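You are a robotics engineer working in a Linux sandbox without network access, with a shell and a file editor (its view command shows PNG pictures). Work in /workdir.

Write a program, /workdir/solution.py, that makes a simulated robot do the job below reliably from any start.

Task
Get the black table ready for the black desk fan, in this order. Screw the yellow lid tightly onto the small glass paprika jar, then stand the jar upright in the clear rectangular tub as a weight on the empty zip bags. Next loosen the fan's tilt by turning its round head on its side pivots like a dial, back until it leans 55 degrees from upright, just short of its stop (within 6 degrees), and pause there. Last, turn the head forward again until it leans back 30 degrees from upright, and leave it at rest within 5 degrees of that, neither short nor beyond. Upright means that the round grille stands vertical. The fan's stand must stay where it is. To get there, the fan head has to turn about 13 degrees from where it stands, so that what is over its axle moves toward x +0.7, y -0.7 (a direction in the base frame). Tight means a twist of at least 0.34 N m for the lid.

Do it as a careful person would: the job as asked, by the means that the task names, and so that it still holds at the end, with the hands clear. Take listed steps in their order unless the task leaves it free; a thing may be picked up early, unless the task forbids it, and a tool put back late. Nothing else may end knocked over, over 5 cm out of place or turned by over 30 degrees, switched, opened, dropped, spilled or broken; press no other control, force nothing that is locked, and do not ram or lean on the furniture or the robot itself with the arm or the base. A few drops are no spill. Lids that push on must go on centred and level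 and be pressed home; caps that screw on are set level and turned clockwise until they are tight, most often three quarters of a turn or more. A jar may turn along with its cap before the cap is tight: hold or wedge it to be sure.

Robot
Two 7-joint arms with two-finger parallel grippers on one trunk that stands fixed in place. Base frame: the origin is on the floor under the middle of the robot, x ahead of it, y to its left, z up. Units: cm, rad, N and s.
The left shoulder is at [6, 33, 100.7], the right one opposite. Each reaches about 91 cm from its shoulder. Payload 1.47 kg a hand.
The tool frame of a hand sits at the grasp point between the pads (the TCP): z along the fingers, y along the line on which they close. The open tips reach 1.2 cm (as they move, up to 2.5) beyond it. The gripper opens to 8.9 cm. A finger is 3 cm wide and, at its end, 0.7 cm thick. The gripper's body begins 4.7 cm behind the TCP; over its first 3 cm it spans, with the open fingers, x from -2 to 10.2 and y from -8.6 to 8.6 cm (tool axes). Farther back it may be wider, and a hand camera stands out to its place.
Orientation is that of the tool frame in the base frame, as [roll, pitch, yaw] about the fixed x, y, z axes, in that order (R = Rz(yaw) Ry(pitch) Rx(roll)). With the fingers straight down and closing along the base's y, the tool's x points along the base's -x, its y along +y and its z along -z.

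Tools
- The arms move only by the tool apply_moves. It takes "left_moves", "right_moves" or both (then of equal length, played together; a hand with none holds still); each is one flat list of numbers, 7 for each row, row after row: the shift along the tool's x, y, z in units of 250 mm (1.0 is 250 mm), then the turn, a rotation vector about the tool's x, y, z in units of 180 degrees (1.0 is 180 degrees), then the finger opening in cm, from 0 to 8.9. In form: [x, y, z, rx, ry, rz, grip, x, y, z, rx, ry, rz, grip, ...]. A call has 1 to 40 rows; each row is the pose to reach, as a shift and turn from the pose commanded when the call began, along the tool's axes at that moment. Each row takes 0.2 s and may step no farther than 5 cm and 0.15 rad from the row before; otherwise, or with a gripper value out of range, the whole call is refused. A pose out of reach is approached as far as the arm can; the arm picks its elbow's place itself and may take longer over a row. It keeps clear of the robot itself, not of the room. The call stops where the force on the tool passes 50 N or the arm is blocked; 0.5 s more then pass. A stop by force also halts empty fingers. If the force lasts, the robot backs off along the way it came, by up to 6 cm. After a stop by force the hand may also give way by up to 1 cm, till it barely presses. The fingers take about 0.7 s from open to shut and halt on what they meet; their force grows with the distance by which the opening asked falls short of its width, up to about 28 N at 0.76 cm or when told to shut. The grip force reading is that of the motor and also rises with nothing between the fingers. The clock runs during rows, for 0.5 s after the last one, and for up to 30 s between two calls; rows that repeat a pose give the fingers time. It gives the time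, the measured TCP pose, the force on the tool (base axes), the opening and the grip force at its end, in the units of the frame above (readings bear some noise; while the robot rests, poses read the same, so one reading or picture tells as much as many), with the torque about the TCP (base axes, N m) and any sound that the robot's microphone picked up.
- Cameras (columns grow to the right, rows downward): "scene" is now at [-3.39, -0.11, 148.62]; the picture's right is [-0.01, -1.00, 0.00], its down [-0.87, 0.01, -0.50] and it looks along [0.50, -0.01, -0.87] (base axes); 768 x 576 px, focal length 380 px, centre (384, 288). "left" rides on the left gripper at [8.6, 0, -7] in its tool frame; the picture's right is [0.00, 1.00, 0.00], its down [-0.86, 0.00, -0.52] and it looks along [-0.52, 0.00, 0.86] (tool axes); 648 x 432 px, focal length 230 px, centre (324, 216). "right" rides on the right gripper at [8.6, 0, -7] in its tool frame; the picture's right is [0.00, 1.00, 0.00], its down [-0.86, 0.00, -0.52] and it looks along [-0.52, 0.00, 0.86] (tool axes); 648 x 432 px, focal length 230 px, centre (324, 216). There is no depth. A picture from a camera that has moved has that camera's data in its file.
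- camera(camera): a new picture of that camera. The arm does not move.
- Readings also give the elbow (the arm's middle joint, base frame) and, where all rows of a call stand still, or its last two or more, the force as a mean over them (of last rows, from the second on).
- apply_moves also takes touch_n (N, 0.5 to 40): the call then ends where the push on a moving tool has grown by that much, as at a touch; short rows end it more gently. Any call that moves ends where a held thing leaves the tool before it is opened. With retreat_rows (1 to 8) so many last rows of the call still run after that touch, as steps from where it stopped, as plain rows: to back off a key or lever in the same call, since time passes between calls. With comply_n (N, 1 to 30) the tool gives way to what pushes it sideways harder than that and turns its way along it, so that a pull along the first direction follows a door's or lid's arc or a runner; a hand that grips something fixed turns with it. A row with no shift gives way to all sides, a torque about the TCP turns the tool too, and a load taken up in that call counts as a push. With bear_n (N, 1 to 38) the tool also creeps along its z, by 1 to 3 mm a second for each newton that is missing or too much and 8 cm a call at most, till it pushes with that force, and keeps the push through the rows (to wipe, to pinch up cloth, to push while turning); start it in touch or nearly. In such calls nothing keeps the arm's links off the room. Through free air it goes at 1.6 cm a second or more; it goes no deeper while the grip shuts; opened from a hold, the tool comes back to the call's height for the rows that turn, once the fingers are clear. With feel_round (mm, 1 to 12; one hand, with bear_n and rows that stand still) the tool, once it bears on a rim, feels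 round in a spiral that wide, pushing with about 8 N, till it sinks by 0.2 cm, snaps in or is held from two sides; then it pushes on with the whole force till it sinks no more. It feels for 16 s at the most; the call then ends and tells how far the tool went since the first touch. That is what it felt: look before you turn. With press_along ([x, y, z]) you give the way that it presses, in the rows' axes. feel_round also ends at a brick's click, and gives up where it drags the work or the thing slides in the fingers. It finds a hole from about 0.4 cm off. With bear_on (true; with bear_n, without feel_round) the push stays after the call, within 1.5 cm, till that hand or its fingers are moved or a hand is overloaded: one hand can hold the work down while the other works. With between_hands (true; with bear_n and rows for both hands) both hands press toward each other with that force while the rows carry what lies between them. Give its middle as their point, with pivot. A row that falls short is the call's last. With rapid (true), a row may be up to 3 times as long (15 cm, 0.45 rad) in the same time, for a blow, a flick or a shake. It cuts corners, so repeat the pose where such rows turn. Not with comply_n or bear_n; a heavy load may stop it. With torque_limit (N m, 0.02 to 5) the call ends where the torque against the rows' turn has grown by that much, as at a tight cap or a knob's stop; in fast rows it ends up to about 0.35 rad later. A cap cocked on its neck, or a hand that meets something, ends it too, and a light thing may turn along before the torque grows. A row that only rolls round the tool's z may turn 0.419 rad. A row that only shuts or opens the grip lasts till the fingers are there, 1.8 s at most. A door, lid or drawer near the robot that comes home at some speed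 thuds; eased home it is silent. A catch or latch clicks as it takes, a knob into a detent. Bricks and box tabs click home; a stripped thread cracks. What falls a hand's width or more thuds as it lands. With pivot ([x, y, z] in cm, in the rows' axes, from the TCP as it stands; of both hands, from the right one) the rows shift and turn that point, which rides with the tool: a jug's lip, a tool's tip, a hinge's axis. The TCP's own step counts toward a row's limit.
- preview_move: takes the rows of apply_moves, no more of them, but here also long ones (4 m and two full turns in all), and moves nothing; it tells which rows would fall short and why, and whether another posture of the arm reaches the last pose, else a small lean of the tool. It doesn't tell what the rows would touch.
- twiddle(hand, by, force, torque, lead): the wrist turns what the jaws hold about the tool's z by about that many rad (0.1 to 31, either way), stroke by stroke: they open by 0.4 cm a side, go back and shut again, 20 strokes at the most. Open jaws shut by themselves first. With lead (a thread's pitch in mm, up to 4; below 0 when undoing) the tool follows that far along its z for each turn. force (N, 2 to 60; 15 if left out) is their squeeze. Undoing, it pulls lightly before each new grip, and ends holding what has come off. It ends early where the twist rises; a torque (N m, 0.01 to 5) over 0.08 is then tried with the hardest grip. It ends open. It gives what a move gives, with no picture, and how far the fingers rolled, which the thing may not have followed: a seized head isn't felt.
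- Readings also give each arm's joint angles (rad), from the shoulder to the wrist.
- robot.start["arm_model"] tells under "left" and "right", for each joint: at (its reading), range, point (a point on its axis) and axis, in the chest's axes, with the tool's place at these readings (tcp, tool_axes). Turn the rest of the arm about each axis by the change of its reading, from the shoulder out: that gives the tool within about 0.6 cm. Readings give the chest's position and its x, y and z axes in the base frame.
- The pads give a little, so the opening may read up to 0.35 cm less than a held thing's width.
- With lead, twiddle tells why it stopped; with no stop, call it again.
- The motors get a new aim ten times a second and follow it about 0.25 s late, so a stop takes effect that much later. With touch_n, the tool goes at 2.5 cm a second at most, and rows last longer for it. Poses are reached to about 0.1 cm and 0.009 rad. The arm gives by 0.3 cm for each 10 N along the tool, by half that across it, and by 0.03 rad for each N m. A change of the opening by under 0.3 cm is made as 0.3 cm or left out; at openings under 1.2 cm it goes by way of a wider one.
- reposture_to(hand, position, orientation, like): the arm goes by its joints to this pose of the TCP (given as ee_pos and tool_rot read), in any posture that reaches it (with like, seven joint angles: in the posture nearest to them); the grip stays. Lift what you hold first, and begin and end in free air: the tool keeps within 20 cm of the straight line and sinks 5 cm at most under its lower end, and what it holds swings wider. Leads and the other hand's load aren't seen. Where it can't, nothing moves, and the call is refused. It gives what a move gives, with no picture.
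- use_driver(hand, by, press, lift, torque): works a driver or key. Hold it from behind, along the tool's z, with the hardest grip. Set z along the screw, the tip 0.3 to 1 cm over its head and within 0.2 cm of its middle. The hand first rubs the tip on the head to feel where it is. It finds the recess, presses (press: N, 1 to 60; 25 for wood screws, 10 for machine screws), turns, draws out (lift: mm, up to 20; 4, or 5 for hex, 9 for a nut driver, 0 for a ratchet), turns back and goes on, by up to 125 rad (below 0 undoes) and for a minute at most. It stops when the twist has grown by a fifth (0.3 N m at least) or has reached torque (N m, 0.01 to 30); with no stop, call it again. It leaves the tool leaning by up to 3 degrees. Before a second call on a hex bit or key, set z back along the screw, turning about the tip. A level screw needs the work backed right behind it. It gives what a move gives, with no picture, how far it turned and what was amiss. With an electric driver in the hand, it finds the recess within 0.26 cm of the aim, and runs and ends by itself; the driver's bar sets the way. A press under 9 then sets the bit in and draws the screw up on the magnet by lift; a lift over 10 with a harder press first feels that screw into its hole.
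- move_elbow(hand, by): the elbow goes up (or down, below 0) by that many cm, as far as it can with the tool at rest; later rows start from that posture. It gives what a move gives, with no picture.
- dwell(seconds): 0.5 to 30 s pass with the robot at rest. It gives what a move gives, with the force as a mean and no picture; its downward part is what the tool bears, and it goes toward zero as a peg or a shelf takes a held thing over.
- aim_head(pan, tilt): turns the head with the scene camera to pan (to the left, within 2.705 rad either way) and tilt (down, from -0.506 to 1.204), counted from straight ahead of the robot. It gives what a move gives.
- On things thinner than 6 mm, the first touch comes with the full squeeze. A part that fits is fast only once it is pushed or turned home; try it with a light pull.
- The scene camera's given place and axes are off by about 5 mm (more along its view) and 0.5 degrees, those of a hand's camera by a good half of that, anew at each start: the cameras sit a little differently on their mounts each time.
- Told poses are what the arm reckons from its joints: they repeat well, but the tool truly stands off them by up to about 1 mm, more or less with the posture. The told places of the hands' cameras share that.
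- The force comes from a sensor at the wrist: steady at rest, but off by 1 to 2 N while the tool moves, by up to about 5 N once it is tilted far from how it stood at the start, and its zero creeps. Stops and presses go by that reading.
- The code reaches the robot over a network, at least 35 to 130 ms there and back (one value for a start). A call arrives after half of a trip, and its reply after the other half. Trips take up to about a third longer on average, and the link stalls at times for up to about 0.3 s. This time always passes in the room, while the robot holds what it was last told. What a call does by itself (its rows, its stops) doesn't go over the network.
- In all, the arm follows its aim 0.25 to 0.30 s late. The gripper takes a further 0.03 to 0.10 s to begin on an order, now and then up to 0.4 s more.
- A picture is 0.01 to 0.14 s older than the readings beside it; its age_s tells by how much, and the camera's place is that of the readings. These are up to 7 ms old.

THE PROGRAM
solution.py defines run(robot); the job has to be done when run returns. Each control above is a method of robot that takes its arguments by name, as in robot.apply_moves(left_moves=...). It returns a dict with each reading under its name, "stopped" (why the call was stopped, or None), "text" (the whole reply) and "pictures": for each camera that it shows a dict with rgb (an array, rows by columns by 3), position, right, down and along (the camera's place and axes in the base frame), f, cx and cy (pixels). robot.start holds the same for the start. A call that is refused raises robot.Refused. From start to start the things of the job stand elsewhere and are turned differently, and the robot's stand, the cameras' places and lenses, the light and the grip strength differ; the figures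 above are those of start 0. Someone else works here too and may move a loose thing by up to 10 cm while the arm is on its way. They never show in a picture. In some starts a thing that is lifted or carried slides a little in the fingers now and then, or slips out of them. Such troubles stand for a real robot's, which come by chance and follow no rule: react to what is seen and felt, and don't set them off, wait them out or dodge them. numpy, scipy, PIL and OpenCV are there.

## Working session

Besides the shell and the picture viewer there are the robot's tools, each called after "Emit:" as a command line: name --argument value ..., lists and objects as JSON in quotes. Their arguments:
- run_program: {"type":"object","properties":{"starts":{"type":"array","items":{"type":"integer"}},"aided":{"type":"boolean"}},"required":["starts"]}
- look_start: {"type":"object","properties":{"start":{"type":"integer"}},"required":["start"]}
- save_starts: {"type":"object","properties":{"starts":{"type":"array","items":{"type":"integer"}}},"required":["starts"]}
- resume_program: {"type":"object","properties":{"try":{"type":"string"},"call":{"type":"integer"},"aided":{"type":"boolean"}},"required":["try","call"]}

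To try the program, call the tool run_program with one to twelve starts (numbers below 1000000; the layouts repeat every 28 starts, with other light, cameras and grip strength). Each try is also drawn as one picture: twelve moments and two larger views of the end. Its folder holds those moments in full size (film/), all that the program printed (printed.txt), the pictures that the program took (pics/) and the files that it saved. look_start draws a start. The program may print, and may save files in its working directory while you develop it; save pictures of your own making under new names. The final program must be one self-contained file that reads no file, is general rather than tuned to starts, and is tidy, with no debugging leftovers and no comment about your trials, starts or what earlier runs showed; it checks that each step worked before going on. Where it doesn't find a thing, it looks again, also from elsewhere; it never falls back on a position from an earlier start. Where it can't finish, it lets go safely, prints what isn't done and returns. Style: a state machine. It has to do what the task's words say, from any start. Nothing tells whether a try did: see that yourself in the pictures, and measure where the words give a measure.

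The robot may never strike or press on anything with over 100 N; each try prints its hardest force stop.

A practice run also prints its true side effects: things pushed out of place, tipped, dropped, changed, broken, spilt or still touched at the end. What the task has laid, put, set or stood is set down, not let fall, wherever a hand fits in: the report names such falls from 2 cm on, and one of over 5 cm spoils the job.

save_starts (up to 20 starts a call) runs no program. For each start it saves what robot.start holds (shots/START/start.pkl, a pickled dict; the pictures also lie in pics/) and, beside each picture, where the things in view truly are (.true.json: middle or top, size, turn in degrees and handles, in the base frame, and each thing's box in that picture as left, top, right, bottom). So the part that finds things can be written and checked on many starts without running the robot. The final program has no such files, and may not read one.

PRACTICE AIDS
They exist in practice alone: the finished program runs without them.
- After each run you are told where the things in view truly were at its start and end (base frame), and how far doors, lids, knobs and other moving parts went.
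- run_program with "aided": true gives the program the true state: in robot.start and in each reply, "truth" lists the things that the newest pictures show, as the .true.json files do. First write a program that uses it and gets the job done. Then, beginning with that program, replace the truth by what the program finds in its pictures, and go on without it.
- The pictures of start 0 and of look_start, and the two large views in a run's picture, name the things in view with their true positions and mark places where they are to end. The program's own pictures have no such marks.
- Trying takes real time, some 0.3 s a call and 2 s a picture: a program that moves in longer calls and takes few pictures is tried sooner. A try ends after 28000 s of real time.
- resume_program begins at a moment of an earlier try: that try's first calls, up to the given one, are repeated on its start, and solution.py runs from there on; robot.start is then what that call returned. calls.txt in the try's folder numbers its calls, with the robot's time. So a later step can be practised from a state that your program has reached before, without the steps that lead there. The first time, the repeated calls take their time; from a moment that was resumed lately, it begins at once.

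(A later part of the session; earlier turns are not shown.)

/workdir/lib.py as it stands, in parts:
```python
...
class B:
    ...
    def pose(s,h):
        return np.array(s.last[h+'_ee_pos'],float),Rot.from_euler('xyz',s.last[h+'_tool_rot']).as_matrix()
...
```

Emit:
run_program --starts '[1,2,3,4,5,7,10,12,17,20]' --aided true

```text
start 1: the program ran to its end; ended at 295 s after 183 calls; force stops 0; side effects: none; picture: runs/015_start1/film.png
truly, at the start (base frame, cm): paprika jar middle [43.1, -11.5, 77.0], turned 7.0 degrees; clear tub middle [34.5, 15.6, 75.2], turned -89.0 degrees; fan head middle [57.9, -24.3, 82.2], turned to 42.0 degrees (shut 0.0, open 60.0); clear cup middle [57.7, 3.6, 79.5], turned -90.0 degrees; box front flap middle [61.2, 25.1, 92.7], turned to -0.0 degrees (shut 0.0, open 170.0); zip bag middle [40.4, -3.7, 72.1]; zip bag middle [34.0, 15.5, 72.6]; glove pack middle [63.3, 25.2, 92.2], its own corners [[54.0, 29.7, 86.6], [57.0, 17.1, 86.6], [76.7, 21.7, 93.1], [73.8, 34.4, 93.1]], 84% lying open; zip bag middle [38.3, 17.1, 72.5]; zip bag middle [34.5, 16.8, 72.7]; zip bag middle [39.0, 17.4, 72.4]; zip bag middle [31.4, 15.0, 72.5]; zip bag middle [29.5, 16.6, 72.6]; zip bag middle [29.4, 16.2, 72.4]; fan rotor middle [57.7, -24.1, 82.5], turned to -0.0 degrees (shut 0.0, open 360.0); lid middle [35.0, -23.0, 72.9], turned -90.0 degrees
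truly, at the end (base frame, cm): paprika jar middle [34.5, 15.5, 77.6], turned 36.0 degrees; clear tub middle [34.5, 15.6, 75.2], turned -89.0 degrees; fan head middle [57.9, -24.3, 82.3], turned to 29.0 degrees (shut 0.0, open 60.0); box front flap middle [61.2, 25.1, 92.7], turned to -0.0 degrees (shut 0.0, open 170.0); glove pack middle [63.3, 25.2, 92.2], its own corners [[54.0, 29.7, 86.6], [57.0, 17.1, 86.6], [76.7, 21.7, 93.1], [73.8, 34.4, 93.1]], 84% lying open; lid middle [34.6, 15.5, 82.1], turned 84.0 degrees; box back flap middle [70.7, 27.3, 92.7], turned to -0.0 degrees (shut 0.0, open 170.0); fan rotor middle [57.6, -24.1, 82.5], turned to -0.0 degrees (shut 0.0, open 360.0); snack bag middle [36.7, 53.0, 94.4], turned 88.0 degrees; macaroni puff middle [38.4, 29.7, 73.1], turned 25.0 degrees; zip bag middle [39.1, 17.4, 72.4]; zip bag middle [38.3, 17.1, 72.5]; macaroni puff middle [37.0, 29.1, 73.1], turned -65.0 degrees; macaroni puff middle [39.9, 30.6, 73.1], turned 64.0 degrees; macaroni puff middle [35.3, 28.7, 73.1], turned -45.0 degrees; macaroni puff middle [40.8, 32.0, 73.1], turned 7.0 degrees
truly, parts that move: fan head turns from 0 (shut) to 60 (open) degrees: 42 at the start, 29 to 55.5 on the way, 29 at the end; box front flap turns from 0 (shut) to 170 (open) degrees: -0 at the start, -0 to -0 on the way, -0 at the end; fan rotor turns from 0 (shut) to 360 (open) degrees: -0 at the start, -0 to -0 on the way, -0 at the end; box back flap turns from 0 (shut) to 170 (open) degrees: -0 at the start, -0 to -0 on the way, -0 at the end; fan switch slides from 0 (shut) to 14 (open) mm: 0 at the start, 0 to 0 on the way, -0 at the end

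start 2: the program ran to its end; ended at 212 s after 145 calls; force stops 0; side effects: seasoning was dropped, not set down; picture: runs/015_start2/film.png
truly, at the start (base frame, cm): paprika jar middle [46.3, -10.6, 77.0], turned 117.0 degrees; clear tub middle [39.5, 25.6, 75.2], turned -89.0 degrees; fan head middle [62.9, -14.3, 82.2], turned to 42.0 degrees (shut 0.0, open 60.0); fan rotor middle [62.7, -14.1, 82.5], turned to -0.0 degrees (shut 0.0, open 360.0); lid middle [40.0, -13.0, 72.9], turned -90.0 degrees; clear cup middle [62.7, 13.6, 79.5], turned -90.0 degrees; zip bag middle [45.4, 6.3, 72.1]; box front flap middle [66.2, 35.1, 92.7], turned to -0.0 degrees (shut 0.0, open 170.0); zip bag middle [39.0, 25.5, 72.6]; zip bag middle [36.4, 25.0, 72.5]; desk fan middle [65.7, -17.1, 77.7], turned -136.0 degrees; zip bag middle [39.5, 26.8, 72.7]; zip bag middle [34.5, 26.6, 72.6]; zip bag middle [34.4, 26.2, 72.4]; zip bag middle [43.3, 27.1, 72.5]; glove pack middle [68.3, 35.2, 92.2], its own corners [[59.0, 39.7, 86.6], [62.0, 27.1, 86.6], [81.7, 31.7, 93.1], [78.8, 44.4, 93.1]], 84% lying open
truly, at the end (base frame, cm): paprika jar middle [41.8, 13.6, 77.0], turned 136.0 degrees; clear tub middle [39.5, 25.6, 75.2], turned -89.0 degrees; fan head middle [62.9, -14.3, 82.2], turned to 42.0 degrees (shut 0.0, open 60.0); lid middle [41.8, 13.6, 81.5], turned 161.0 degrees; zip bag middle [45.4, 6.3, 72.1]; zip bag middle [39.0, 25.5, 72.6]; zip bag middle [36.4, 25.0, 72.5]; clear cup middle [62.7, 13.6, 79.5], turned -90.0 degrees; zip bag middle [39.5, 26.8, 72.7]; zip bag middle [43.3, 27.1, 72.5]; zip bag middle [44.0, 27.4, 72.4]; zip bag middle [34.4, 26.2, 72.4]; zip bag middle [34.5, 26.6, 72.6]; box front flap middle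 [66.2, 35.1, 92.7], turned to -0.0 degrees (shut 0.0, open 170.0); glove pack middle [68.3, 35.2, 92.2], its own corners [[59.0, 39.7, 86.6], [62.0, 27.1, 86.6], [81.7, 31.7, 93.1], [78.8, 44.4, 93.1]], 84% lying open; macaroni puff middle [40.4, 38.7, 73.1], turned -45.0 degrees
truly, parts that move: fan head turns from 0 (shut) to 60 (open) degrees: 42 at the start, 42 to 42 on the way, 42 at the end; fan rotor turns from 0 (shut) to 360 (open) degrees: -0 at the start, -0 to -0 on the way, -0 at the end; box front flap turns from 0 (shut) to 170 (open) degrees: -0 at the start, -0 to -0 on the way, -0 at the end

start 3: the program ran to its end; ended at 174 s after 129 calls; force stops 0; side effects: seasoning tipped; picture: runs/015_start3/film.png
truly, at the start (base frame, cm): paprika jar middle [47.1, -16.3, 77.0], turned 140.0 degrees; clear tub middle [39.5, 20.6, 75.2], turned -89.0 degrees; fan head middle [62.9, -19.3, 82.2], turned to 42.0 degrees (shut 0.0, open 60.0); clear cup middle [62.7, 8.6, 79.5], turned -90.0 degrees; zip bag middle [45.4, 1.3, 72.1]; fan rotor middle [62.7, -19.1, 82.5], turned to -0.0 degrees (shut 0.0, open 360.0); lid middle [40.0, -18.0, 72.9], turned -90.0 degrees; box front flap middle [66.2, 30.1, 92.7], turned to -0.0 degrees (shut 0.0, open 170.0); glove pack middle [68.3, 30.2, 92.2], its own corners [[59.0, 34.7, 86.6], [62.0, 22.1, 86.6], [81.7, 26.7, 93.1], [78.8, 39.4, 93.1]], 84% lying open; zip bag middle [39.0, 20.5, 72.6]; zip bag middle [43.3, 22.1, 72.5]; zip bag middle [44.0, 22.4, 72.4]; zip bag middle [39.5, 21.8, 72.7]; zip bag middle [36.4, 20.0, 72.5]; zip bag middle [34.4, 21.2, 72.4]; zip bag middle [34.5, 21.6, 72.6]
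truly, at the end (base frame, cm): paprika jar middle [37.9, 3.7, 74.2], turned -178.0 degrees; clear tub middle [39.5, 20.6, 75.2], turned -89.0 degrees; fan head middle [62.9, -19.3, 82.2], turned to 42.0 degrees (shut 0.0, open 60.0); lid middle [38.1, -0.8, 74.2], turned 2.0 degrees; zip bag middle [45.3, 0.3, 72.0]; zip bag middle [39.0, 20.5, 72.6]; zip bag middle [36.4, 20.0, 72.5]; zip bag middle [34.4, 21.2, 72.4]; zip bag middle [39.5, 21.8, 72.7]; zip bag middle [34.5, 21.6, 72.6]; zip bag middle [43.3, 22.1, 72.5]; zip bag middle [44.0, 22.4, 72.4]; clear cup middle [62.7, 8.6, 79.5], turned -90.0 degrees; box front flap middle [66.2, 30.1, 92.7], turned to -0.0 degrees (shut 0.0, open 170.0); macaroni puff middle [38.6, 33.6, 73.1], turned 69.0 degrees; macaroni puff middle [40.3, 33.7, 73.1], turned -45.0 degrees
truly, parts that move: fan head turns from 0 (shut) to 60 (open) degrees: 42 at the start, 42 to 42 on the way, 42 at the end; fan rotor turns from 0 (shut) to 360 (open) degrees: -0 at the start, -0 to -0 on the way, -0 at the end; box front flap turns from 0 (shut) to 170 (open) degrees: -0 at the start, -0 to -0 on the way, -0 at the end

start 4: the program ran to its end; ended at 175 s after 130 calls; force stops 0; side effects: snack bag on the floor; snack bag on the floor; snack bag on the floor; snack bag was pushed out of place; snack bag was pushed out of place; basin was pushed out of place; picture: runs/015_start4/film.png
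truly, at the start (base frame, cm): paprika jar middle [56.0, -5.1, 77.0], turned 140.0 degrees; clear tub middle [39.5, 15.6, 75.2], turned -89.0 degrees; fan head middle [62.9, -24.3, 82.2], turned to 42.0 degrees (shut 0.0, open 60.0); box front flap middle [66.2, 25.1, 92.7], turned to -0.0 degrees (shut 0.0, open 170.0); clear cup middle [62.7, 3.6, 79.5], turned -90.0 degrees; glove pack middle [68.3, 25.2, 92.2], its own corners [[59.0, 29.7, 86.6], [62.0, 17.1, 86.6], [81.7, 21.7, 93.1], [78.8, 34.4, 93.1]], 84% lying open; zip bag middle [43.3, 17.1, 72.5]; zip bag middle [39.0, 15.5, 72.6]; zip bag middle [44.0, 17.4, 72.4]; zip bag middle [39.5, 16.8, 72.7]; fan rotor middle [62.7, -24.1, 82.5], turned to -0.0 degrees (shut 0.0, open 360.0); lid middle [40.0, -23.0, 72.9], turned -90.0 degrees; zip bag middle [36.4, 15.0, 72.5]; zip bag middle [45.4, -3.7, 72.1]; zip bag middle [34.5, 16.6, 72.6]; zip bag middle [34.4, 16.2, 72.4]
truly, at the end (base frame, cm): paprika jar middle [41.0, 13.7, 77.0], turned 168.0 degrees; clear tub middle [34.5, 21.8, 75.2], turned -77.0 degrees; fan head middle [62.9, -24.3, 82.2], turned to 42.0 degrees (shut 0.0, open 60.0); lid middle [41.0, 13.7, 81.5], turned 98.0 degrees; box front flap middle [66.3, 25.1, 92.7], turned to -0.0 degrees (shut 0.0, open 170.0); glove pack middle [68.3, 25.3, 92.1], its own corners [[59.0, 29.8, 86.6], [62.0, 17.1, 86.5], [81.7, 21.7, 93.1], [78.8, 34.4, 93.1]], 84% lying open; zip bag middle [34.1, 21.6, 72.5]; zip bag middle [34.3, 23.0, 72.7]; zip bag middle [31.7, 20.6, 72.5]; zip bag middle [37.9, 24.0, 72.5]; zip bag middle [38.6, 24.4, 72.4]; zip bag middle [29.5, 21.4, 72.4]; zip bag middle [29.5, 21.8, 72.6]; clear cup middle [63.3, 4.3, 79.5], turned -90.0 degrees; zip bag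 middle [45.4, -3.7, 72.0]; macaroni puff middle [36.0, 32.7, 73.1], turned -51.0 degrees
truly, parts that move: fan head turns from 0 (shut) to 60 (open) degrees: 42 at the start, 42 to 42 on the way, 42 at the end; box front flap turns from 0 (shut) to 170 (open) degrees: -0 at the start, -0 to -0 on the way, -0 at the end; fan rotor turns from 0 (shut) to 360 (open) degrees: -0 at the start, -0 to -0 on the way, -0 at the end; fan switch slides from 0 (shut) to 14 (open) mm: 0 at the start, 0 to 0 on the way, 0 at the end
osition=[float(v) for v in position],
                    orientation=[float(v) for v in orientation], like=like)
  File "solution.py", line 179, in do
    raise Setback(f"{control} was refused: {refusal}") from None
<run_path>.Setback: reposture_to was refused: it found no way there; nothing moved

start 5: the program ran to its end; ended at 192 s after 134 calls; force stops 0; side effects: seasoning tipped; seasoning is still touched; picture: runs/015_start5/film.png
truly, at the start (base frame, cm): paprika jar middle [48.6, -23.2, 77.0], turned -31.0 degrees; clear tub middle [43.0, 17.0, 75.2], turned -91.0 degrees; fan head middle [62.9, -19.3, 82.2], turned to 42.0 degrees (shut 0.0, open 60.0); lid middle [40.0, -18.0, 72.9], turned -90.0 degrees; fan rotor middle [62.7, -19.1, 82.5], turned to -0.0 degrees (shut 0.0, open 360.0); zip bag middle [39.9, 16.5, 72.5]; zip bag middle [38.1, 18.2, 72.6]; zip bag middle [38.0, 17.8, 72.4]; zip bag middle [45.4, 1.3, 72.1]; zip bag middle [42.6, 16.9, 72.6]
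truly, at the end (base frame, cm): paprika jar middle [44.0, 15.3, 83.2], turned 18.0 degrees; clear tub middle [43.5, 16.9, 75.2], turned -92.0 degrees; fan head middle [62.9, -19.3, 82.2], turned to 42.0 degrees (shut 0.0, open 60.0); lid middle [46.8, 13.8, 86.3], turned -62.0 degrees; zip bag middle [42.8, 16.4, 72.7]; zip bag middle [43.4, 18.3, 72.7]; zip bag middle [46.6, 18.5, 72.5]; zip bag middle [39.9, 16.7, 72.5]; zip bag middle [47.6, 18.7, 72.4]; zip bag middle [38.1, 18.8, 72.6]; zip bag middle [38.1, 18.2, 72.4]; zip bag middle [45.4, 1.3, 72.1]; clear cup middle [62.7, 8.6, 79.5], turned -90.0 degrees; macaroni puff middle [40.3, 33.7, 73.1], turned -45.0 degrees; macaroni puff middle [42.0, 34.1, 73.1], turned -65.0 degrees; macaroni puff middle [38.6, 33.6, 73.1], turned 69.0 degrees
truly, parts that move: fan head turns from 0 (shut) to 60 (open) degrees: 42 at the start, 42 to 42 on the way, 42 at the end; fan rotor turns from 0 (shut) to 360 (open) degrees: -0 at the start, -0 to -0 on the way, -0 at the end; box front flap turns from 0 (shut) to 170 (open) degrees: -0 at the start, -0 to -0 on the way, -0 at the end; fan switch slides from 0 (shut) to 14 (open) mm: 0 at the start, 0 to 0 on the way, 0 at the end

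start 7: the program ran to its end; ended at 279 s after 177 calls; force stops 0; side effects: none; picture: runs/015_start7/film.png
truly, at the start (base frame, cm): paprika jar middle [42.1, -27.1, 77.0], turned -129.0 degrees; clear tub middle [34.5, 15.6, 75.2], turned -89.0 degrees; fan head middle [57.9, -24.3, 82.2], turned to 42.0 degrees (shut 0.0, open 60.0); clear cup middle [57.7, 3.6, 79.5], turned -90.0 degrees; box front flap middle [61.2, 25.1, 92.7], turned to -0.0 degrees (shut 0.0, open 170.0); glove pack middle [63.3, 25.3, 92.2], its own corners [[54.0, 29.7, 86.6], [56.9, 17.1, 86.6], [76.7, 21.7, 93.1], [73.7, 34.4, 93.1]], 84% lying open; zip bag middle [40.4, -3.7, 72.1]; box back flap middle [70.7, 27.3, 92.7], turned to -0.0 degrees (shut 0.0, open 170.0); fan rotor middle [57.7, -24.1, 82.5], turned to -0.0 degrees (shut 0.0, open 360.0); zip bag middle [38.2, 17.1, 72.5]; zip bag middle [39.0, 17.4, 72.4]; zip bag middle [34.0, 15.5, 72.6]; zip bag middle [34.5, 16.8, 72.7]; zip bag middle [31.4, 15.0, 72.5]; cardboard box middle [66.0, 26.2, 82.2], turned -77.0 degrees; zip bag middle [29.5, 16.6, 72.6]
truly, at the end (base frame, cm): paprika jar middle [34.7, 15.5, 77.6], turned -103.0 degrees; clear tub middle [34.5, 15.6, 75.2], turned -89.0 degrees; fan head middle [58.0, -24.4, 82.3], turned to 30.4 degrees (shut 0.0, open 60.0); box front flap middle [61.2, 25.1, 92.7], turned to -0.0 degrees (shut 0.0, open 170.0); glove pack middle [63.3, 25.3, 92.2], its own corners [[54.0, 29.7, 86.6], [56.9, 17.1, 86.6], [76.7, 21.7, 93.1], [73.7, 34.4, 93.1]], 84% lying open; lid middle [34.8, 15.5, 82.1], turned -76.0 degrees; fan rotor middle [57.8, -24.2, 82.5], turned to -0.1 degrees (shut 0.0, open 360.0); box back flap middle [70.7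, 27.3, 92.7], turned to -0.0 degrees (shut 0.0, open 170.0); snack bag middle [36.6, 53.0, 94.4], turned 88.0 degrees; macaroni puff middle [38.4, 29.7, 73.1], turned 25.0 degrees; zip bag middle [39.0, 17.4, 72.4]; zip bag middle [38.3, 17.1, 72.5]; macaroni puff middle [37.0, 29.1, 73.1], turned -65.0 degrees; macaroni puff middle [39.9, 30.6, 73.1], turned 64.0 degrees; macaroni puff middle [35.3, 28.7, 73.1], turned -45.0 degrees; macaroni puff middle [40.8, 32.0, 73.1], turned 7.0 degrees
truly, parts that move: fan head turns from 0 (shut) to 60 (open) degrees: 42 at the start, 30.4 to 54.1 on the way, 30.4 at the end; box front flap turns from 0 (shut) to 170 (open) degrees: -0 at the start, -0 to -0 on the way, -0 at the end; box back flap turns from 0 (shut) to 170 (open) degrees: -0 at the start, -0 to -0 on the way, -0 at the end; fan rotor turns from 0 (shut) to 360 (open) degrees: -0 at the start, -0.1 to -0 on the way, -0.1 at the end; fan switch slides from 0 (shut) to 14 (open) mm: 0 at the start, 0 to 0 on the way, 0 at the end

start 10: the program ran to its end; ended at 185 s after 132 calls; force stops 0; side effects: seasoning tipped; picture: runs/015_start10/film.png
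truly, at the start (base frame, cm): paprika jar middle [37.8, -23.7, 77.0], turned 93.0 degrees; clear tub middle [39.5, 20.6, 75.2], turned -89.0 degrees; fan head middle [62.9, -19.3, 82.2], turned to 42.0 degrees (shut 0.0, open 60.0); zip bag middle [45.4, 1.3, 72.1]; clear cup middle [62.7, 8.6, 79.5], turned -90.0 degrees; zip bag middle [39.0, 20.5, 72.6]; zip bag middle [36.4, 20.0, 72.5]; zip bag middle [39.5, 21.8, 72.7]; zip bag middle [34.4, 21.2, 72.4]; zip bag middle [34.5, 21.6, 72.6]; zip bag middle [43.3, 22.1, 72.5]; zip bag middle [44.0, 22.4, 72.4]; lid middle [40.0, -18.0, 72.9], turned -90.0 degrees; box front flap middle [66.2, 30.1, 92.7], turned to -0.0 degrees (shut 0.0, open 170.0); fan rotor middle [62.7, -19.1, 82.5], turned to -0.0 degrees (shut 0.0, open 360.0); glove pack middle [68.3, 30.2, 92.2], its own corners [[59.0, 34.7, 86.6], [62.0, 22.1, 86.6], [81.7, 26.7, 93.1], [78.8, 39.4, 93.1]], 84% lying open
truly, at the end (base frame, cm): paprika jar middle [42.4, 7.0, 74.1], turned 12.0 degrees; clear tub middle [39.5, 20.6, 75.2], turned -89.0 degrees; fan head middle [62.9, -19.3, 82.2], turned to 42.0 degrees (shut 0.0, open 60.0); zip bag middle [39.0, 20.5, 72.6]; zip bag middle [39.5, 21.8, 72.7]; zip bag middle [36.4, 20.0, 72.5]; zip bag middle [43.3, 22.1, 72.5]; lid middle [43.4, 2.7, 74.1], turned 15.0 degrees; zip bag middle [44.0, 22.4, 72.4]; zip bag middle [34.5, 21.2, 72.4]; zip bag middle [34.5, 21.6, 72.6]; zip bag middle [45.4, 1.2, 72.0]; clear cup middle [62.7, 8.6, 79.5], turned -90.0 degrees; macaroni puff middle [40.3, 33.7, 73.1], turned -45.0 degrees; macaroni puff middle [38.6, 33.6, 73.1], turned 69.0 degrees; macaroni puff middle [42.0, 34.1, 73.1], turned -65.0 degrees
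truly, parts that move: fan head turns from 0 (shut) to 60 (open) degrees: 42 at the start, 42 to 42 on the way, 42 at the end; box front flap turns from 0 (shut) to 170 (open) degrees: -0 at the start, -0 to -0 on the way, -0 at the end; fan rotor turns from 0 (shut) to 360 (open) degrees: -0 at the start, -0 to -0 on the way, -0 at the end

start 12: the program ran to its end; ended at 292 s after 179 calls; force stops 0; side effects: none; picture: runs/015_start12/film.png
truly, at the start (base frame, cm): paprika jar middle [40.6, -10.5, 77.0], turned -67.0 degrees; clear tub middle [41.1, 15.4, 75.2], turned 99.0 degrees; fan head middle [62.9, -19.3, 82.2], turned to 42.0 degrees (shut 0.0, open 60.0); fan rotor middle [62.7, -19.1, 82.5], turned to -0.0 degrees (shut 0.0, open 360.0); lid middle [40.0, -18.0, 72.9], turned -90.0 degrees; zip bag middle [41.2, 14.2, 72.7]; zip bag middle [37.6, 13.4, 72.5]; zip bag middle [36.8, 13.1, 72.4]; box front flap middle [66.2, 30.1, 92.7], turned to -0.0 degrees (shut 0.0, open 170.0); clear cup middle [62.7, 8.6, 79.5], turned -90.0 degrees; zip bag middle [41.6, 15.6, 72.6]; zip bag middle [46.2, 15.1, 72.6]; zip bag middle [44.1, 16.4, 72.5]; zip bag middle [45.4, 1.3, 72.1]; desk fan middle [65.7, -22.1, 77.7], turned -136.0 degrees; zip bag middle [46.2, 15.5, 72.4]
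truly, at the end (base frame, cm): paprika jar middle [41.0, 15.5, 77.6], turned -30.0 degrees; clear tub middle [41.1, 15.4, 75.2], turned 99.0 degrees; fan head middle [63.0, -19.3, 82.3], turned to 28.6 degrees (shut 0.0, open 60.0); lid middle [40.9, 15.5, 82.1], turned 159.0 degrees; box front flap middle [66.2, 30.1, 92.7], turned to -0.0 degrees (shut 0.0, open 170.0); glove pack middle [68.3, 30.2, 92.2], its own corners [[59.0, 34.7, 86.6], [62.0, 22.1, 86.6], [81.7, 26.7, 93.1], [78.8, 39.4, 93.1]], 84% lying open; zip bag middle [41.6, 15.6, 72.5]; zip bag middle [44.1, 16.4, 72.5]; zip bag middle [41.3, 14.2, 72.6]; zip bag middle [46.2, 15.1, 72.6]; zip bag middle [46.2, 15.5, 72.4]; macaroni puff middle [40.3, 33.7, 73.1], turned -45.0 degrees; zip bag middle [37.6, 13.4, 72.5]; macaroni puff middle [38.6, 33.6, 73.1], turned 69.0 degrees; macaroni puff middle [42.0, 34.1, 73.1], turned -65.0 degrees; zip bag middle [36.8, 13.1, 72.4]
truly, parts that move: fan head turns from 0 (shut) to 60 (open) degrees: 42 at the start, 28.6 to 56 on the way, 28.6 at the end; fan rotor turns from 0 (shut) to 360 (open) degrees: -0 at the start, -0 to -0 on the way, 0 at the end; box front flap turns from 0 (shut) to 170 (open) degrees: -0 at the start, -0 to -0 on the way, -0 at the end; fan switch slides from 0 (shut) to 14 (open) mm: 0 at the start, 0 to 0 on the way, 0 at the end

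start 17: the program ran to its end; ended at 204 s after 145 calls; force stops 0; side effects: tub was pushed out of place; picture: runs/015_start17/film.png
truly, at the start (base frame, cm): paprika jar middle [56.1, 0.1, 77.0], turned 119.0 degrees; clear tub middle [40.2, 15.6, 75.2], turned -91.0 degrees; fan head middle [62.9, -19.3, 82.2], turned to 42.0 degrees (shut 0.0, open 60.0); fan rotor middle [62.7, -19.1, 82.5], turned to -0.0 degrees (shut 0.0, open 360.0); lid middle [40.0, -18.0, 72.9], turned -90.0 degrees; zip bag middle [39.8, 15.5, 72.6]; zip bag middle [45.4, 1.3, 72.1]; zip bag middle [37.1, 15.1, 72.5]; clear cup middle [62.7, 8.6, 79.5], turned -90.0 degrees; zip bag middle [40.3, 16.8, 72.7]; zip bag middle [35.3, 16.8, 72.6]; zip bag middle [35.2, 16.4, 72.4]; zip bag middle [44.1, 17.0, 72.5]; zip bag middle [44.9, 17.2, 72.4]; box front flap middle [66.2, 30.1, 92.7], turned to -0.0 degrees (shut 0.0, open 170.0); glove pack middle [68.3, 30.2, 92.2], its own corners [[59.0, 34.7, 86.6], [62.0, 22.1, 86.6], [81.7, 26.7, 93.1], [78.8, 39.4, 93.1]], 84% lying open
truly, at the end (base frame, cm): paprika jar middle [42.3, 13.7, 77.0], turned 145.0 degrees; clear tub middle [37.0, 22.1, 75.2], turned -77.0 degrees; fan head middle [62.9, -19.3, 82.2], turned to 42.0 degrees (shut 0.0, open 60.0); lid middle [42.3, 13.7, 81.5], turned 126.0 degrees; zip bag middle [36.7, 21.8, 72.5]; zip bag middle [34.3, 20.8, 72.5]; zip bag middle [37.0, 23.3, 72.7]; zip bag middle [40.6, 24.1, 72.5]; zip bag middle [41.4, 24.5, 72.4]; zip bag middle [45.4, 1.3, 72.0]; zip bag middle [32.1, 21.6, 72.4]; zip bag middle [32.1, 22.1, 72.6]; clear cup middle [63.3, 9.3, 79.5], turned -90.0 degrees; box front flap middle [66.3, 30.2, 92.7], turned to -0.0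 degrees (shut 0.0, open 170.0); macaroni puff middle [40.3, 33.7, 73.1], turned -45.0 degrees; macaroni puff middle [38.6, 33.6, 73.1], turned 69.0 degrees
truly, parts that move: fan head turns from 0 (shut) to 60 (open) degrees: 42 at the start, 42 to 42 on the way, 42 at the end; fan rotor turns from 0 (shut) to 360 (open) degrees: -0 at the start, -0 to -0 on the way, -0 at the end; box front flap turns from 0 (shut) to 170 (open) degrees: -0 at the start, -0 to -0 on the way, -0 at the end; fan switch slides from 0 (shut) to 14 (open) mm: 0 at the start, 0 to 0 on the way, 0 at the end

start 20: the program ran to its end; ended at 173 s after 124 calls; force stops 1, the hardest at 50 N; side effects: seasoning tipped; seasoning was dropped, not set down; picture: runs/015_start20/film.png
truly, at the start (base frame, cm): paprika jar middle [32.1, -19.4, 77.0], turned -109.0 degrees; clear tub middle [35.8, 21.5, 75.2], turned -104.0 degrees; fan head middle [57.9, -14.3, 82.2], turned to 42.0 degrees (shut 0.0, open 60.0); fan rotor middle [57.7, -14.1, 82.5], turned to -0.0 degrees (shut 0.0, open 360.0); clear cup middle [57.7, 13.6, 79.5], turned -90.0 degrees; zip bag middle [40.4, 6.3, 72.1]; lid middle [35.0, -13.0, 72.9], turned -90.0 degrees; zip bag middle [35.4, 21.5, 72.6]; zip bag middle [39.9, 22.0, 72.5]; box front flap middle [61.2, 35.1, 92.7], turned to -0.0 degrees (shut 0.0, open 170.0); zip bag middle [40.7, 22.0, 72.4]; zip bag middle [36.2, 22.6, 72.7]; zip bag middle [32.7, 21.7, 72.5]; zip bag middle [31.3, 23.7, 72.6]; zip bag middle [31.1, 23.3, 72.4]; glove pack middle [63.3, 35.2, 92.2], its own corners [[54.0, 39.7, 86.6], [57.0, 27.1, 86.6], [76.7, 31.7, 93.1], [73.8, 44.4, 93.1]], 84% lying open
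truly, at the end (base frame, cm): paprika jar middle [38.2, 22.3, 74.6], turned -22.0 degrees; clear tub middle [36.0, 22.3, 75.2], turned -103.0 degrees; fan head middle [57.9, -14.3, 82.2], turned to 42.0 degrees (shut 0.0, open 60.0); zip bag middle [35.4, 22.3, 72.5]; lid middle [40.0, 26.4, 74.6], turned -23.0 degrees; zip bag middle [39.8, 22.6, 72.5]; zip bag middle [36.3, 23.4, 72.6]; zip bag middle [40.6, 22.7, 72.4]; zip bag middle [32.6, 22.4, 72.5]; zip bag middle [40.4, 6.3, 72.1]; zip bag middle [31.1, 24.3, 72.6]; clear cup middle [57.7, 13.6, 79.5], turned -90.0 degrees; zip bag middle [30.9, 23.9, 72.4]; box front flap middle [61.2, 35.1, 92.7], turned to -0.0 degrees (shut 0.0, open 170.0); glove pack middle [63.3, 35.2, 92.2], its own corners [[54.0, 39.7, 86.6], [57.0, 27.1, 86.6], [76.7, 31.7, 93.1], [73.8, 44.4, 93.1]], 84% lying open; macaroni puff middle [35.4, 38.7, 73.1], turned -45.0 degrees
truly, parts that move: fan head turns from 0 (shut) to 60 (open) degrees: 42 at the start, 42 to 42 on the way, 42 at the end; fan rotor turns from 0 (shut) to 360 (open) degrees: -0 at the start, -0 to -0 on the way, -0 at the end; box front flap turns from 0 (shut) to 170 (open) degrees: -0 at the start, -0 to -0 on the way, -0 at the end; box back flap turns from 0 (shut) to 170 (open) degrees: -0 at the start, -0 to -0 on the way, -0 at the end; fan switch slides from 0 (shut) to 14 (open) mm: 0 at the start, 0 to 0 on the way, 0 at the end
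```

```bash
cd /workdir; cat > lg.sh <<'E'
#!/bin/bash
# lg.sh run from to
grep -v ' pic ' $1/log.txt | awk "/$2/{f=1} f{print} /$3/{if(f&&!/$2/)exit}" | sed "s/hold_still\///; s/paprika //; s/stopped in row//; s/the commanded pose.*//; s/{'touch_n'/{t/" | cut -c1-${4:-150} | awk '{printf "%s%s", (/^ /?" |":"\n"), $0}' | tr -s ' ' | cut -c1-330; echo
E
chmod +x lg.sh; for s in 2 3 10 20 5; do echo "== $s"; ./lg.sh runs/015_start$s 'STATE pick_jar' 'SETBACK' | sed -n '4,12p'; done
```

```text
== 2
89 move/pick_jar r [46.04, -10.65, 86.06] yaw -0.50 F [0.4, 0.1, 0.1] Mz 0.01 w 6.51 
91 pick_jar r {t: 4} [46.21, -10.72, 78.59] yaw -0.50 F [-0.2, 0.1, 0.2] Mz -0.01 w 6.51 
92 set_grip r [46.22, -10.72, 78.62] yaw -0.50 F [0.0, 0.1, 0.1] Mz -0.01 w 4.27 | T lid [46.2, -10.7, 81.5] 0 143.0 | T jar [46.2, -10.7, 77.0] 0 118.0
94 move/pick_jar r [46.05, -10.65, 86.94] yaw -0.50 F [0.1, 0.1, -1.7] Mz 0.0 w 4.27 | T lid [46.0, -10.7, 89.8] 0 143.0 | T jar [46.0, -10.6, 85.3] 0 118.0 | T lid [46.1, -10.6, 89.8] 0 143.0 | T jar [46.1, -10.6, 85.4] 0 118.0
STATE place_jar
96 move/place_jar r [41.8, 13.56, 86.87] yaw -0.15 F [0.1, 0.4, -1.6] Mz 0.0 w 4.27 | T lid [41.8, 13.5, 89.7] 0 162.0 | T jar [41.8, 13.6, 85.3] 0 137.0
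97 move/place_jar r [41.81, 13.53, 86.95] yaw -0.15 F [-0.1, 0.3, -1.5] Mz 0.0 w 4.27 | T lid [41.8, 13.5, 89.8] 0 162.0
98 move/place_jar r [41.8, 13.53, 86.94] yaw -0.15 F [0.1, 0.3, -1.6] Mz 0.0 w 4.27 
SETBACK the right hand does not reach [39.5 25.6 87. ]
== 3
89 move/pick_jar r [47.07, -16.47, 85.99] yaw -0.50 F [0.4, 0.2, 0.3] Mz 0.0 w 6.47 
91 pick_jar r {t: 4} [46.99, -16.43, 78.58] yaw -0.50 F [0.3, 0.2, -0.2] Mz -0.01 w 6.47 
92 set_grip r [46.99, -16.41, 78.57] yaw -0.50 F [0.5, 0.1, 0.2] Mz -0.01 w 4.2 
94 move/pick_jar r [46.99, -16.53, 87.08] yaw -0.50 F [0.6, 0.0, -1.2] Mz -0.01 w 4.2 | T lid [47.0, -16.6, 90.0] 0 -169.0 | T jar [47.0, -16.5, 85.5] 0 139.0 | T lid [47.1, -16.5, 90.0] 0 -169.0 | T jar [47.1, -16.5, 85.5] 0 139.0
STATE place_jar
96 move/place_jar r [40.88, 13.6, 86.98] yaw -0.08 F [0.4, -0.2, -1.3] Mz -0.01 w 4.2 | T lid [40.9, 13.6, 89.9] 0 -145.0 | T jar [40.9, 13.6, 85.4] 0 163.0
97 move/place_jar r [40.88, 13.59, 86.99] yaw -0.08 F [0.3, -0.2, -1.3] Mz -0.01 w 4.2 
98 move/place_jar r [40.88, 13.59, 86.99] yaw -0.08 F [0.3, -0.3, -1.5] Mz -0.01 w 4.2 
SETBACK the right hand does not reach [39.5 20.6 87. ]
== 10
88 move/pick_jar r [38.03, -24.04, 85.95] yaw -0.50 F [0.2, 0.3, -0.1] Mz 0.0 w 6.53 
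90 pick_jar r {t: 4} [38.13, -24.03, 78.64] yaw -0.50 F [0.2, 0.3, 0.1] Mz -0.01 w 6.53 
91 set_grip r [38.12, -24.03, 78.64] yaw -0.50 F [0.3, 0.1, 0.1] Mz 0.0 w 4.28 | T lid [37.9, -24.0, 81.5] 0 -24.0 | T jar [37.9, -24.0, 77.0] 0 93.0
93 move/pick_jar r [37.95, -24.03, 86.97] yaw -0.50 F [0.1, 0.2, -1.6] Mz -0.01 w 4.28 | T lid [37.8, -23.9, 89.8] 0 -24.0 | T jar [37.7, -23.9, 85.3] 0 93.0 | T lid [37.7, -23.9, 89.8] 0 -24.0
STATE place_jar
95 move/place_jar r [39.39, 13.95, 86.83] yaw -0.07 F [0.1, 0.3, -1.7] Mz 0.0 w 4.28 | T lid [39.2, 13.9, 89.7] 0 1.0 | T jar [39.2, 13.9, 85.2] 0 117.0
96 move/place_jar r [39.36, 13.93, 86.89] yaw -0.07 F [0.2, 0.3, -1.6] Mz -0.01 w 4.28 
97 move/place_jar r [39.36, 13.93, 86.88] yaw -0.07 F [0.1, 0.3, -1.7] Mz -0.01 w 4.28 
SETBACK the right hand does not reach [39.5 20.6 87. ]
== 20
89 move/pick_jar r [32.18, -19.43, 85.99] yaw -0.50 F [0.2, -0.5, 0.3] Mz 0.0 w 6.52 
91 pick_jar r {t: 4} [32.23, -19.45, 78.59] yaw -0.50 F [-0.2, -0.4, 0.2] Mz 0.0 w 6.52 
92 set_grip r [32.23, -19.44, 78.6] yaw -0.50 F [0.1, -0.7, 0.1] Mz 0.0 w 4.2 
94 move/pick_jar r [32.1, -19.43, 87.08] yaw -0.50 F [0.4, -0.6, -1.7] Mz 0.0 w 4.2 | T lid [32.0, -19.4, 89.9] 0 -52.0 | T jar [32.0, -19.4, 85.5] 0 -108.0 | T lid [32.1, -19.3, 89.9] 0 -52.0 | T jar [32.1, -19.3, 85.5] 0 -108.0
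STATE place_jar
96 move/place_jar r [35.33, 16.93, 86.84] yaw -0.27 F [0.2, -0.8, -1.9] Mz 0.0 w 4.2 | T lid [35.3, 17.0, 89.7] 0 -38.0 | T jar [35.3, 17.0, 85.2] 0 -95.0
97 move/place_jar r [35.33, 16.9, 86.83] yaw -0.27 F [0.3, -0.7, -1.8] Mz -0.01 w 4.2 | T lid [35.3, 16.9, 89.7] 0 -38.0 | T jar [35.3, 16.9, 85.2] 0 -95.0
98 move/place_jar r [35.33, 16.9, 86.83] yaw -0.27 F [0.1, -0.8, -1.6] Mz -0.01 w 4.2 
SETBACK the right hand does not reach [35.8 21.5 87. ]
== 5
90 move/pick_jar r [48.42, -23.29, 85.99] yaw -0.50 F [0.2, 0.1, 0.2] Mz -0.01 w 6.5 
92 pick_jar r {t: 4} [48.51, -23.27, 78.58] yaw -0.50 F [0.3, -0.1, 0.4] Mz 0.01 w 6.5 
93 set_grip r [48.52, -23.27, 78.61] yaw -0.50 F [0.2, -0.1, 0.4] Mz 0.0 w 4.26 | T lid [48.5, -23.3, 81.5] 0 -99.0 | T jar [48.5, -23.3, 77.0] 0 -37.0
95 move/pick_jar r [48.43, -23.29, 86.97] yaw -0.50 F [0.1, -0.2, -1.2] Mz 0.0 w 4.26 | T lid [48.4, -23.3, 89.9] 0 -99.0 | T jar [48.5, -23.3, 85.4] 0 -37.0 | T lid [48.5, -23.3, 89.9] 0 -99.0
STATE place_jar
97 move/place_jar r [43.66, 14.06, 86.95] yaw -0.06 F [0.0, -0.4, -1.3] Mz 0.0 w 4.14 | T lid [43.8, 14.1, 89.8] 0 -81.0 | T jar [43.8, 14.1, 85.3] 0 -18.0
98 move/place_jar r [43.62, 14.03, 87.0] yaw -0.06 F [0.2, -0.2, -1.4] Mz -0.01 w 4.14 | T lid [43.8, 14.0, 89.8] 0 -81.0 | T jar [43.8, 14.0, 85.4] 0 -18.0
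99 move/place_jar r [43.62, 14.03, 87.0] yaw -0.06 F [0.1, -0.1, -1.3] Mz 0.0 w 4.14 
SETBACK the right hand does not reach [43. 17. 87.]
```

```bash
cd /workdir && for s in 4 17; do echo "== $s"; ./lg.sh runs/015_start$s 'STATE hold_jar' 'STATE seat' | sed -n '5,12p'; grep -n 'T clear tub' runs/015_start$s/log.txt | head -5;  ./lg.sh runs/015_start$s 'SETBACK' 'zzzz' | head -12 | cut -c1-200; done
```

```text
== 4
28 move/hold_jar r [55.99, -5.15, 93.08] yaw -0.49 F [0.3, 0.0, 0.4] Mz 0.0 w 3.87 | T lid [56.0, -5.2, 91.5] 0 -87.0
side -0.10113697692765578 0.55 3.657162787061399
30 move/hold_jar r [60.11, -20.52, 103.07] yaw -0.10 F [0.2, -0.6, 0.5] Mz -0.01 w 3.87 | T lid [60.2, -20.5, 101.5] 0 -65.0
31 reposture/hold_jar l [45.58, -4.08, 93.27] yaw -0.10 F [0.1, 0.3, -2.6] Mz 0.01 w 8.88 | T lid [60.2, -20.5, 101.4] 0 -65.0
33 move/hold_jar l [49.45, -4.37, 77.22] yaw -0.10 F [0.0, 0.2, -2.5] Mz 0.03 w 6.99 
36 move/hold_jar l [55.29, -4.95, 75.74] yaw -0.11 F [0.2, 0.2, -2.7] Mz 0.01 w 6.99 
38 set_grip l [55.25, -4.97, 75.74] yaw -0.11 F [0.3, 0.4, -2.6] Mz 0.01 w 4.23 
STATE seat_lid
3:      T clear tub [39.5, 15.6, 75.2] 0 -89.0
157:      T clear tub [34.5, 21.8, 75.2] 0 -77.0

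SETBACK the right hand does not reach [39.5 15.6 87. ]
99 _run_code/_run_module_as_main r {'seconds': 2} [40.97, 13.71, 86.9] yaw -0.03 F [0.0, 0.4, -1.7] Mz 0.0 w 3.84 
103 set_grip l [42.03, 22.0, 106.98] yaw 1.50 F [-0.1, -0.1, 0.2] Mz 0.02 w 6.96 
104 set_grip r [40.97, 13.71, 86.91] yaw -0.03 F [-0.2, 0.2, 0.0] Mz 0.0 w 6.96 | T lid [41.0, 13.7, 81.5] 0 98.0 | T jar [41.0, 13.7, 77.0] 0 168.0
105 rise r [40.96, 13.71, 86.89] yaw -0.03 F [-0.1, 0.3, 0.0] Mz 0.0 w 6.96 
106 reposture/park l [42.03, 22.0, 106.98] yaw 1.50 F [0.1, -0.2, 0.2] Mz 0.02 w 6.96 
107 rise/park r [40.96, 13.71, 86.9] yaw -0.03 F [0.0, 0.2, 0.2] Mz 0.0 w 6.96 
108 reposture/park r [40.1, -37.92, 106.03] yaw -0.50 F [-0.3, 0.4, 0.2] Mz 0.0 w 6.96 
109 survey/_run_code r {'pan': -0.1, 'tilt': 1.0} [40.1, -37.92, 106.02] yaw -0.50 F [-0.3, 0.4, -0.1] Mz 0.0 w 6.96 
112 move/look r [43.31, -19.3, 100.65] yaw -1.80 F [0.0, 0.4, 0.3] Mz 0.0 w 8.88 
114 move/look r [35.01, -13.47, 101.14] yaw -2.89 F [0.0, 0.4, 0.1] Mz -0.01 w 8.88 
== 17
28 move/hold_jar r [56.12, 0.1, 92.95] yaw -0.50 F [-0.2, 0.2, 0.1] Mz 0.0 w 3.91 | T lid [56.1, 0.0, 91.2] 0 -90.0
side 0.46893851588951285 1.0499999999999998 2.1084571333227724
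30 move/hold_jar r [68.02, -10.57, 103.06] yaw 0.48 F [-0.2, 0.0, 0.0] Mz 0.0 w 3.91 | T lid [68.0, -10.6, 101.3] 0 -34.0
31 reposture/hold_jar l [46.8, -4.68, 93.2] yaw 0.47 F [0.7, 1.1, -0.2] Mz -0.08 w 8.87 
33 move/hold_jar l [50.23, -2.82, 77.3] yaw 0.47 F [0.8, 1.2, 0.8] Mz -0.09 w 6.99 
36 move/hold_jar l [55.43, -0.22, 75.77] yaw 0.47 F [0.7, 1.2, 0.7] Mz -0.1 w 6.99 
38 set_grip l [55.39, -0.25, 75.75] yaw 0.47 F [0.7, 1.3, 0.7] Mz -0.09 w 4.28 
STATE seat_lid
3:      T clear tub [40.2, 15.6, 75.2] 0 -91.0
160:      T clear tub [37.0, 22.0, 75.2] 0 -77.0
163:      T clear tub [37.0, 22.1, 75.2] 0 -77.0

SETBACK the right hand does not reach [40.2 15.6 87. ]
99 _run_code/_run_module_as_main r {'seconds': 2} [42.16, 13.65, 87.11] yaw -0.07 F [-0.4, 0.0, -1.4] Mz 0.0 w 3.84 
103 set_grip l [41.96, 21.97, 106.99] yaw 1.50 F [-0.2, -0.2, -0.1] Mz 0.01 w 6.99 
104 set_grip r [42.16, 13.65, 87.11] yaw -0.07 F [-0.3, 0.0, 0.1] Mz 0.0 w 7.05 | T lid [42.3, 13.7, 81.5] 0 126.0 | T jar [42.3, 13.7, 77.0] 0 145.0
105 rise r [42.16, 13.65, 87.1] yaw -0.07 F [-0.4, 0.0, 0.1] Mz 0.01 w 7.05 
106 reposture/park l [41.96, 21.96, 106.99] yaw 1.50 F [-0.2, -0.4, -0.4] Mz 0.01 w 6.99 
107 rise/park r [42.16, 13.65, 87.11] yaw -0.07 F [-0.4, 0.0, 0.0] Mz 0.0 w 7.05 
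108 reposture/park r [40.01, -38.01, 106.0] yaw -0.50 F [-0.3, -0.1, -0.1] Mz 0.01 w 7.05 
109 survey/_run_code r {'pan': -0.1, 'tilt': 1.0} [40.03, -37.92, 106.0] yaw -0.50 F [-0.3, -0.2, 0.0] Mz 0.0 w 7.05 
112 move/look r [43.45, -19.32, 100.52] yaw -1.80 F [-0.5, 0.0, 0.1] Mz 0.0 w 8.87 
114 move/look r [35.0, -13.54, 101.19] yaw -2.89 F [-0.6, -0.1, 0.4] Mz 0.0 w 8.87 
```

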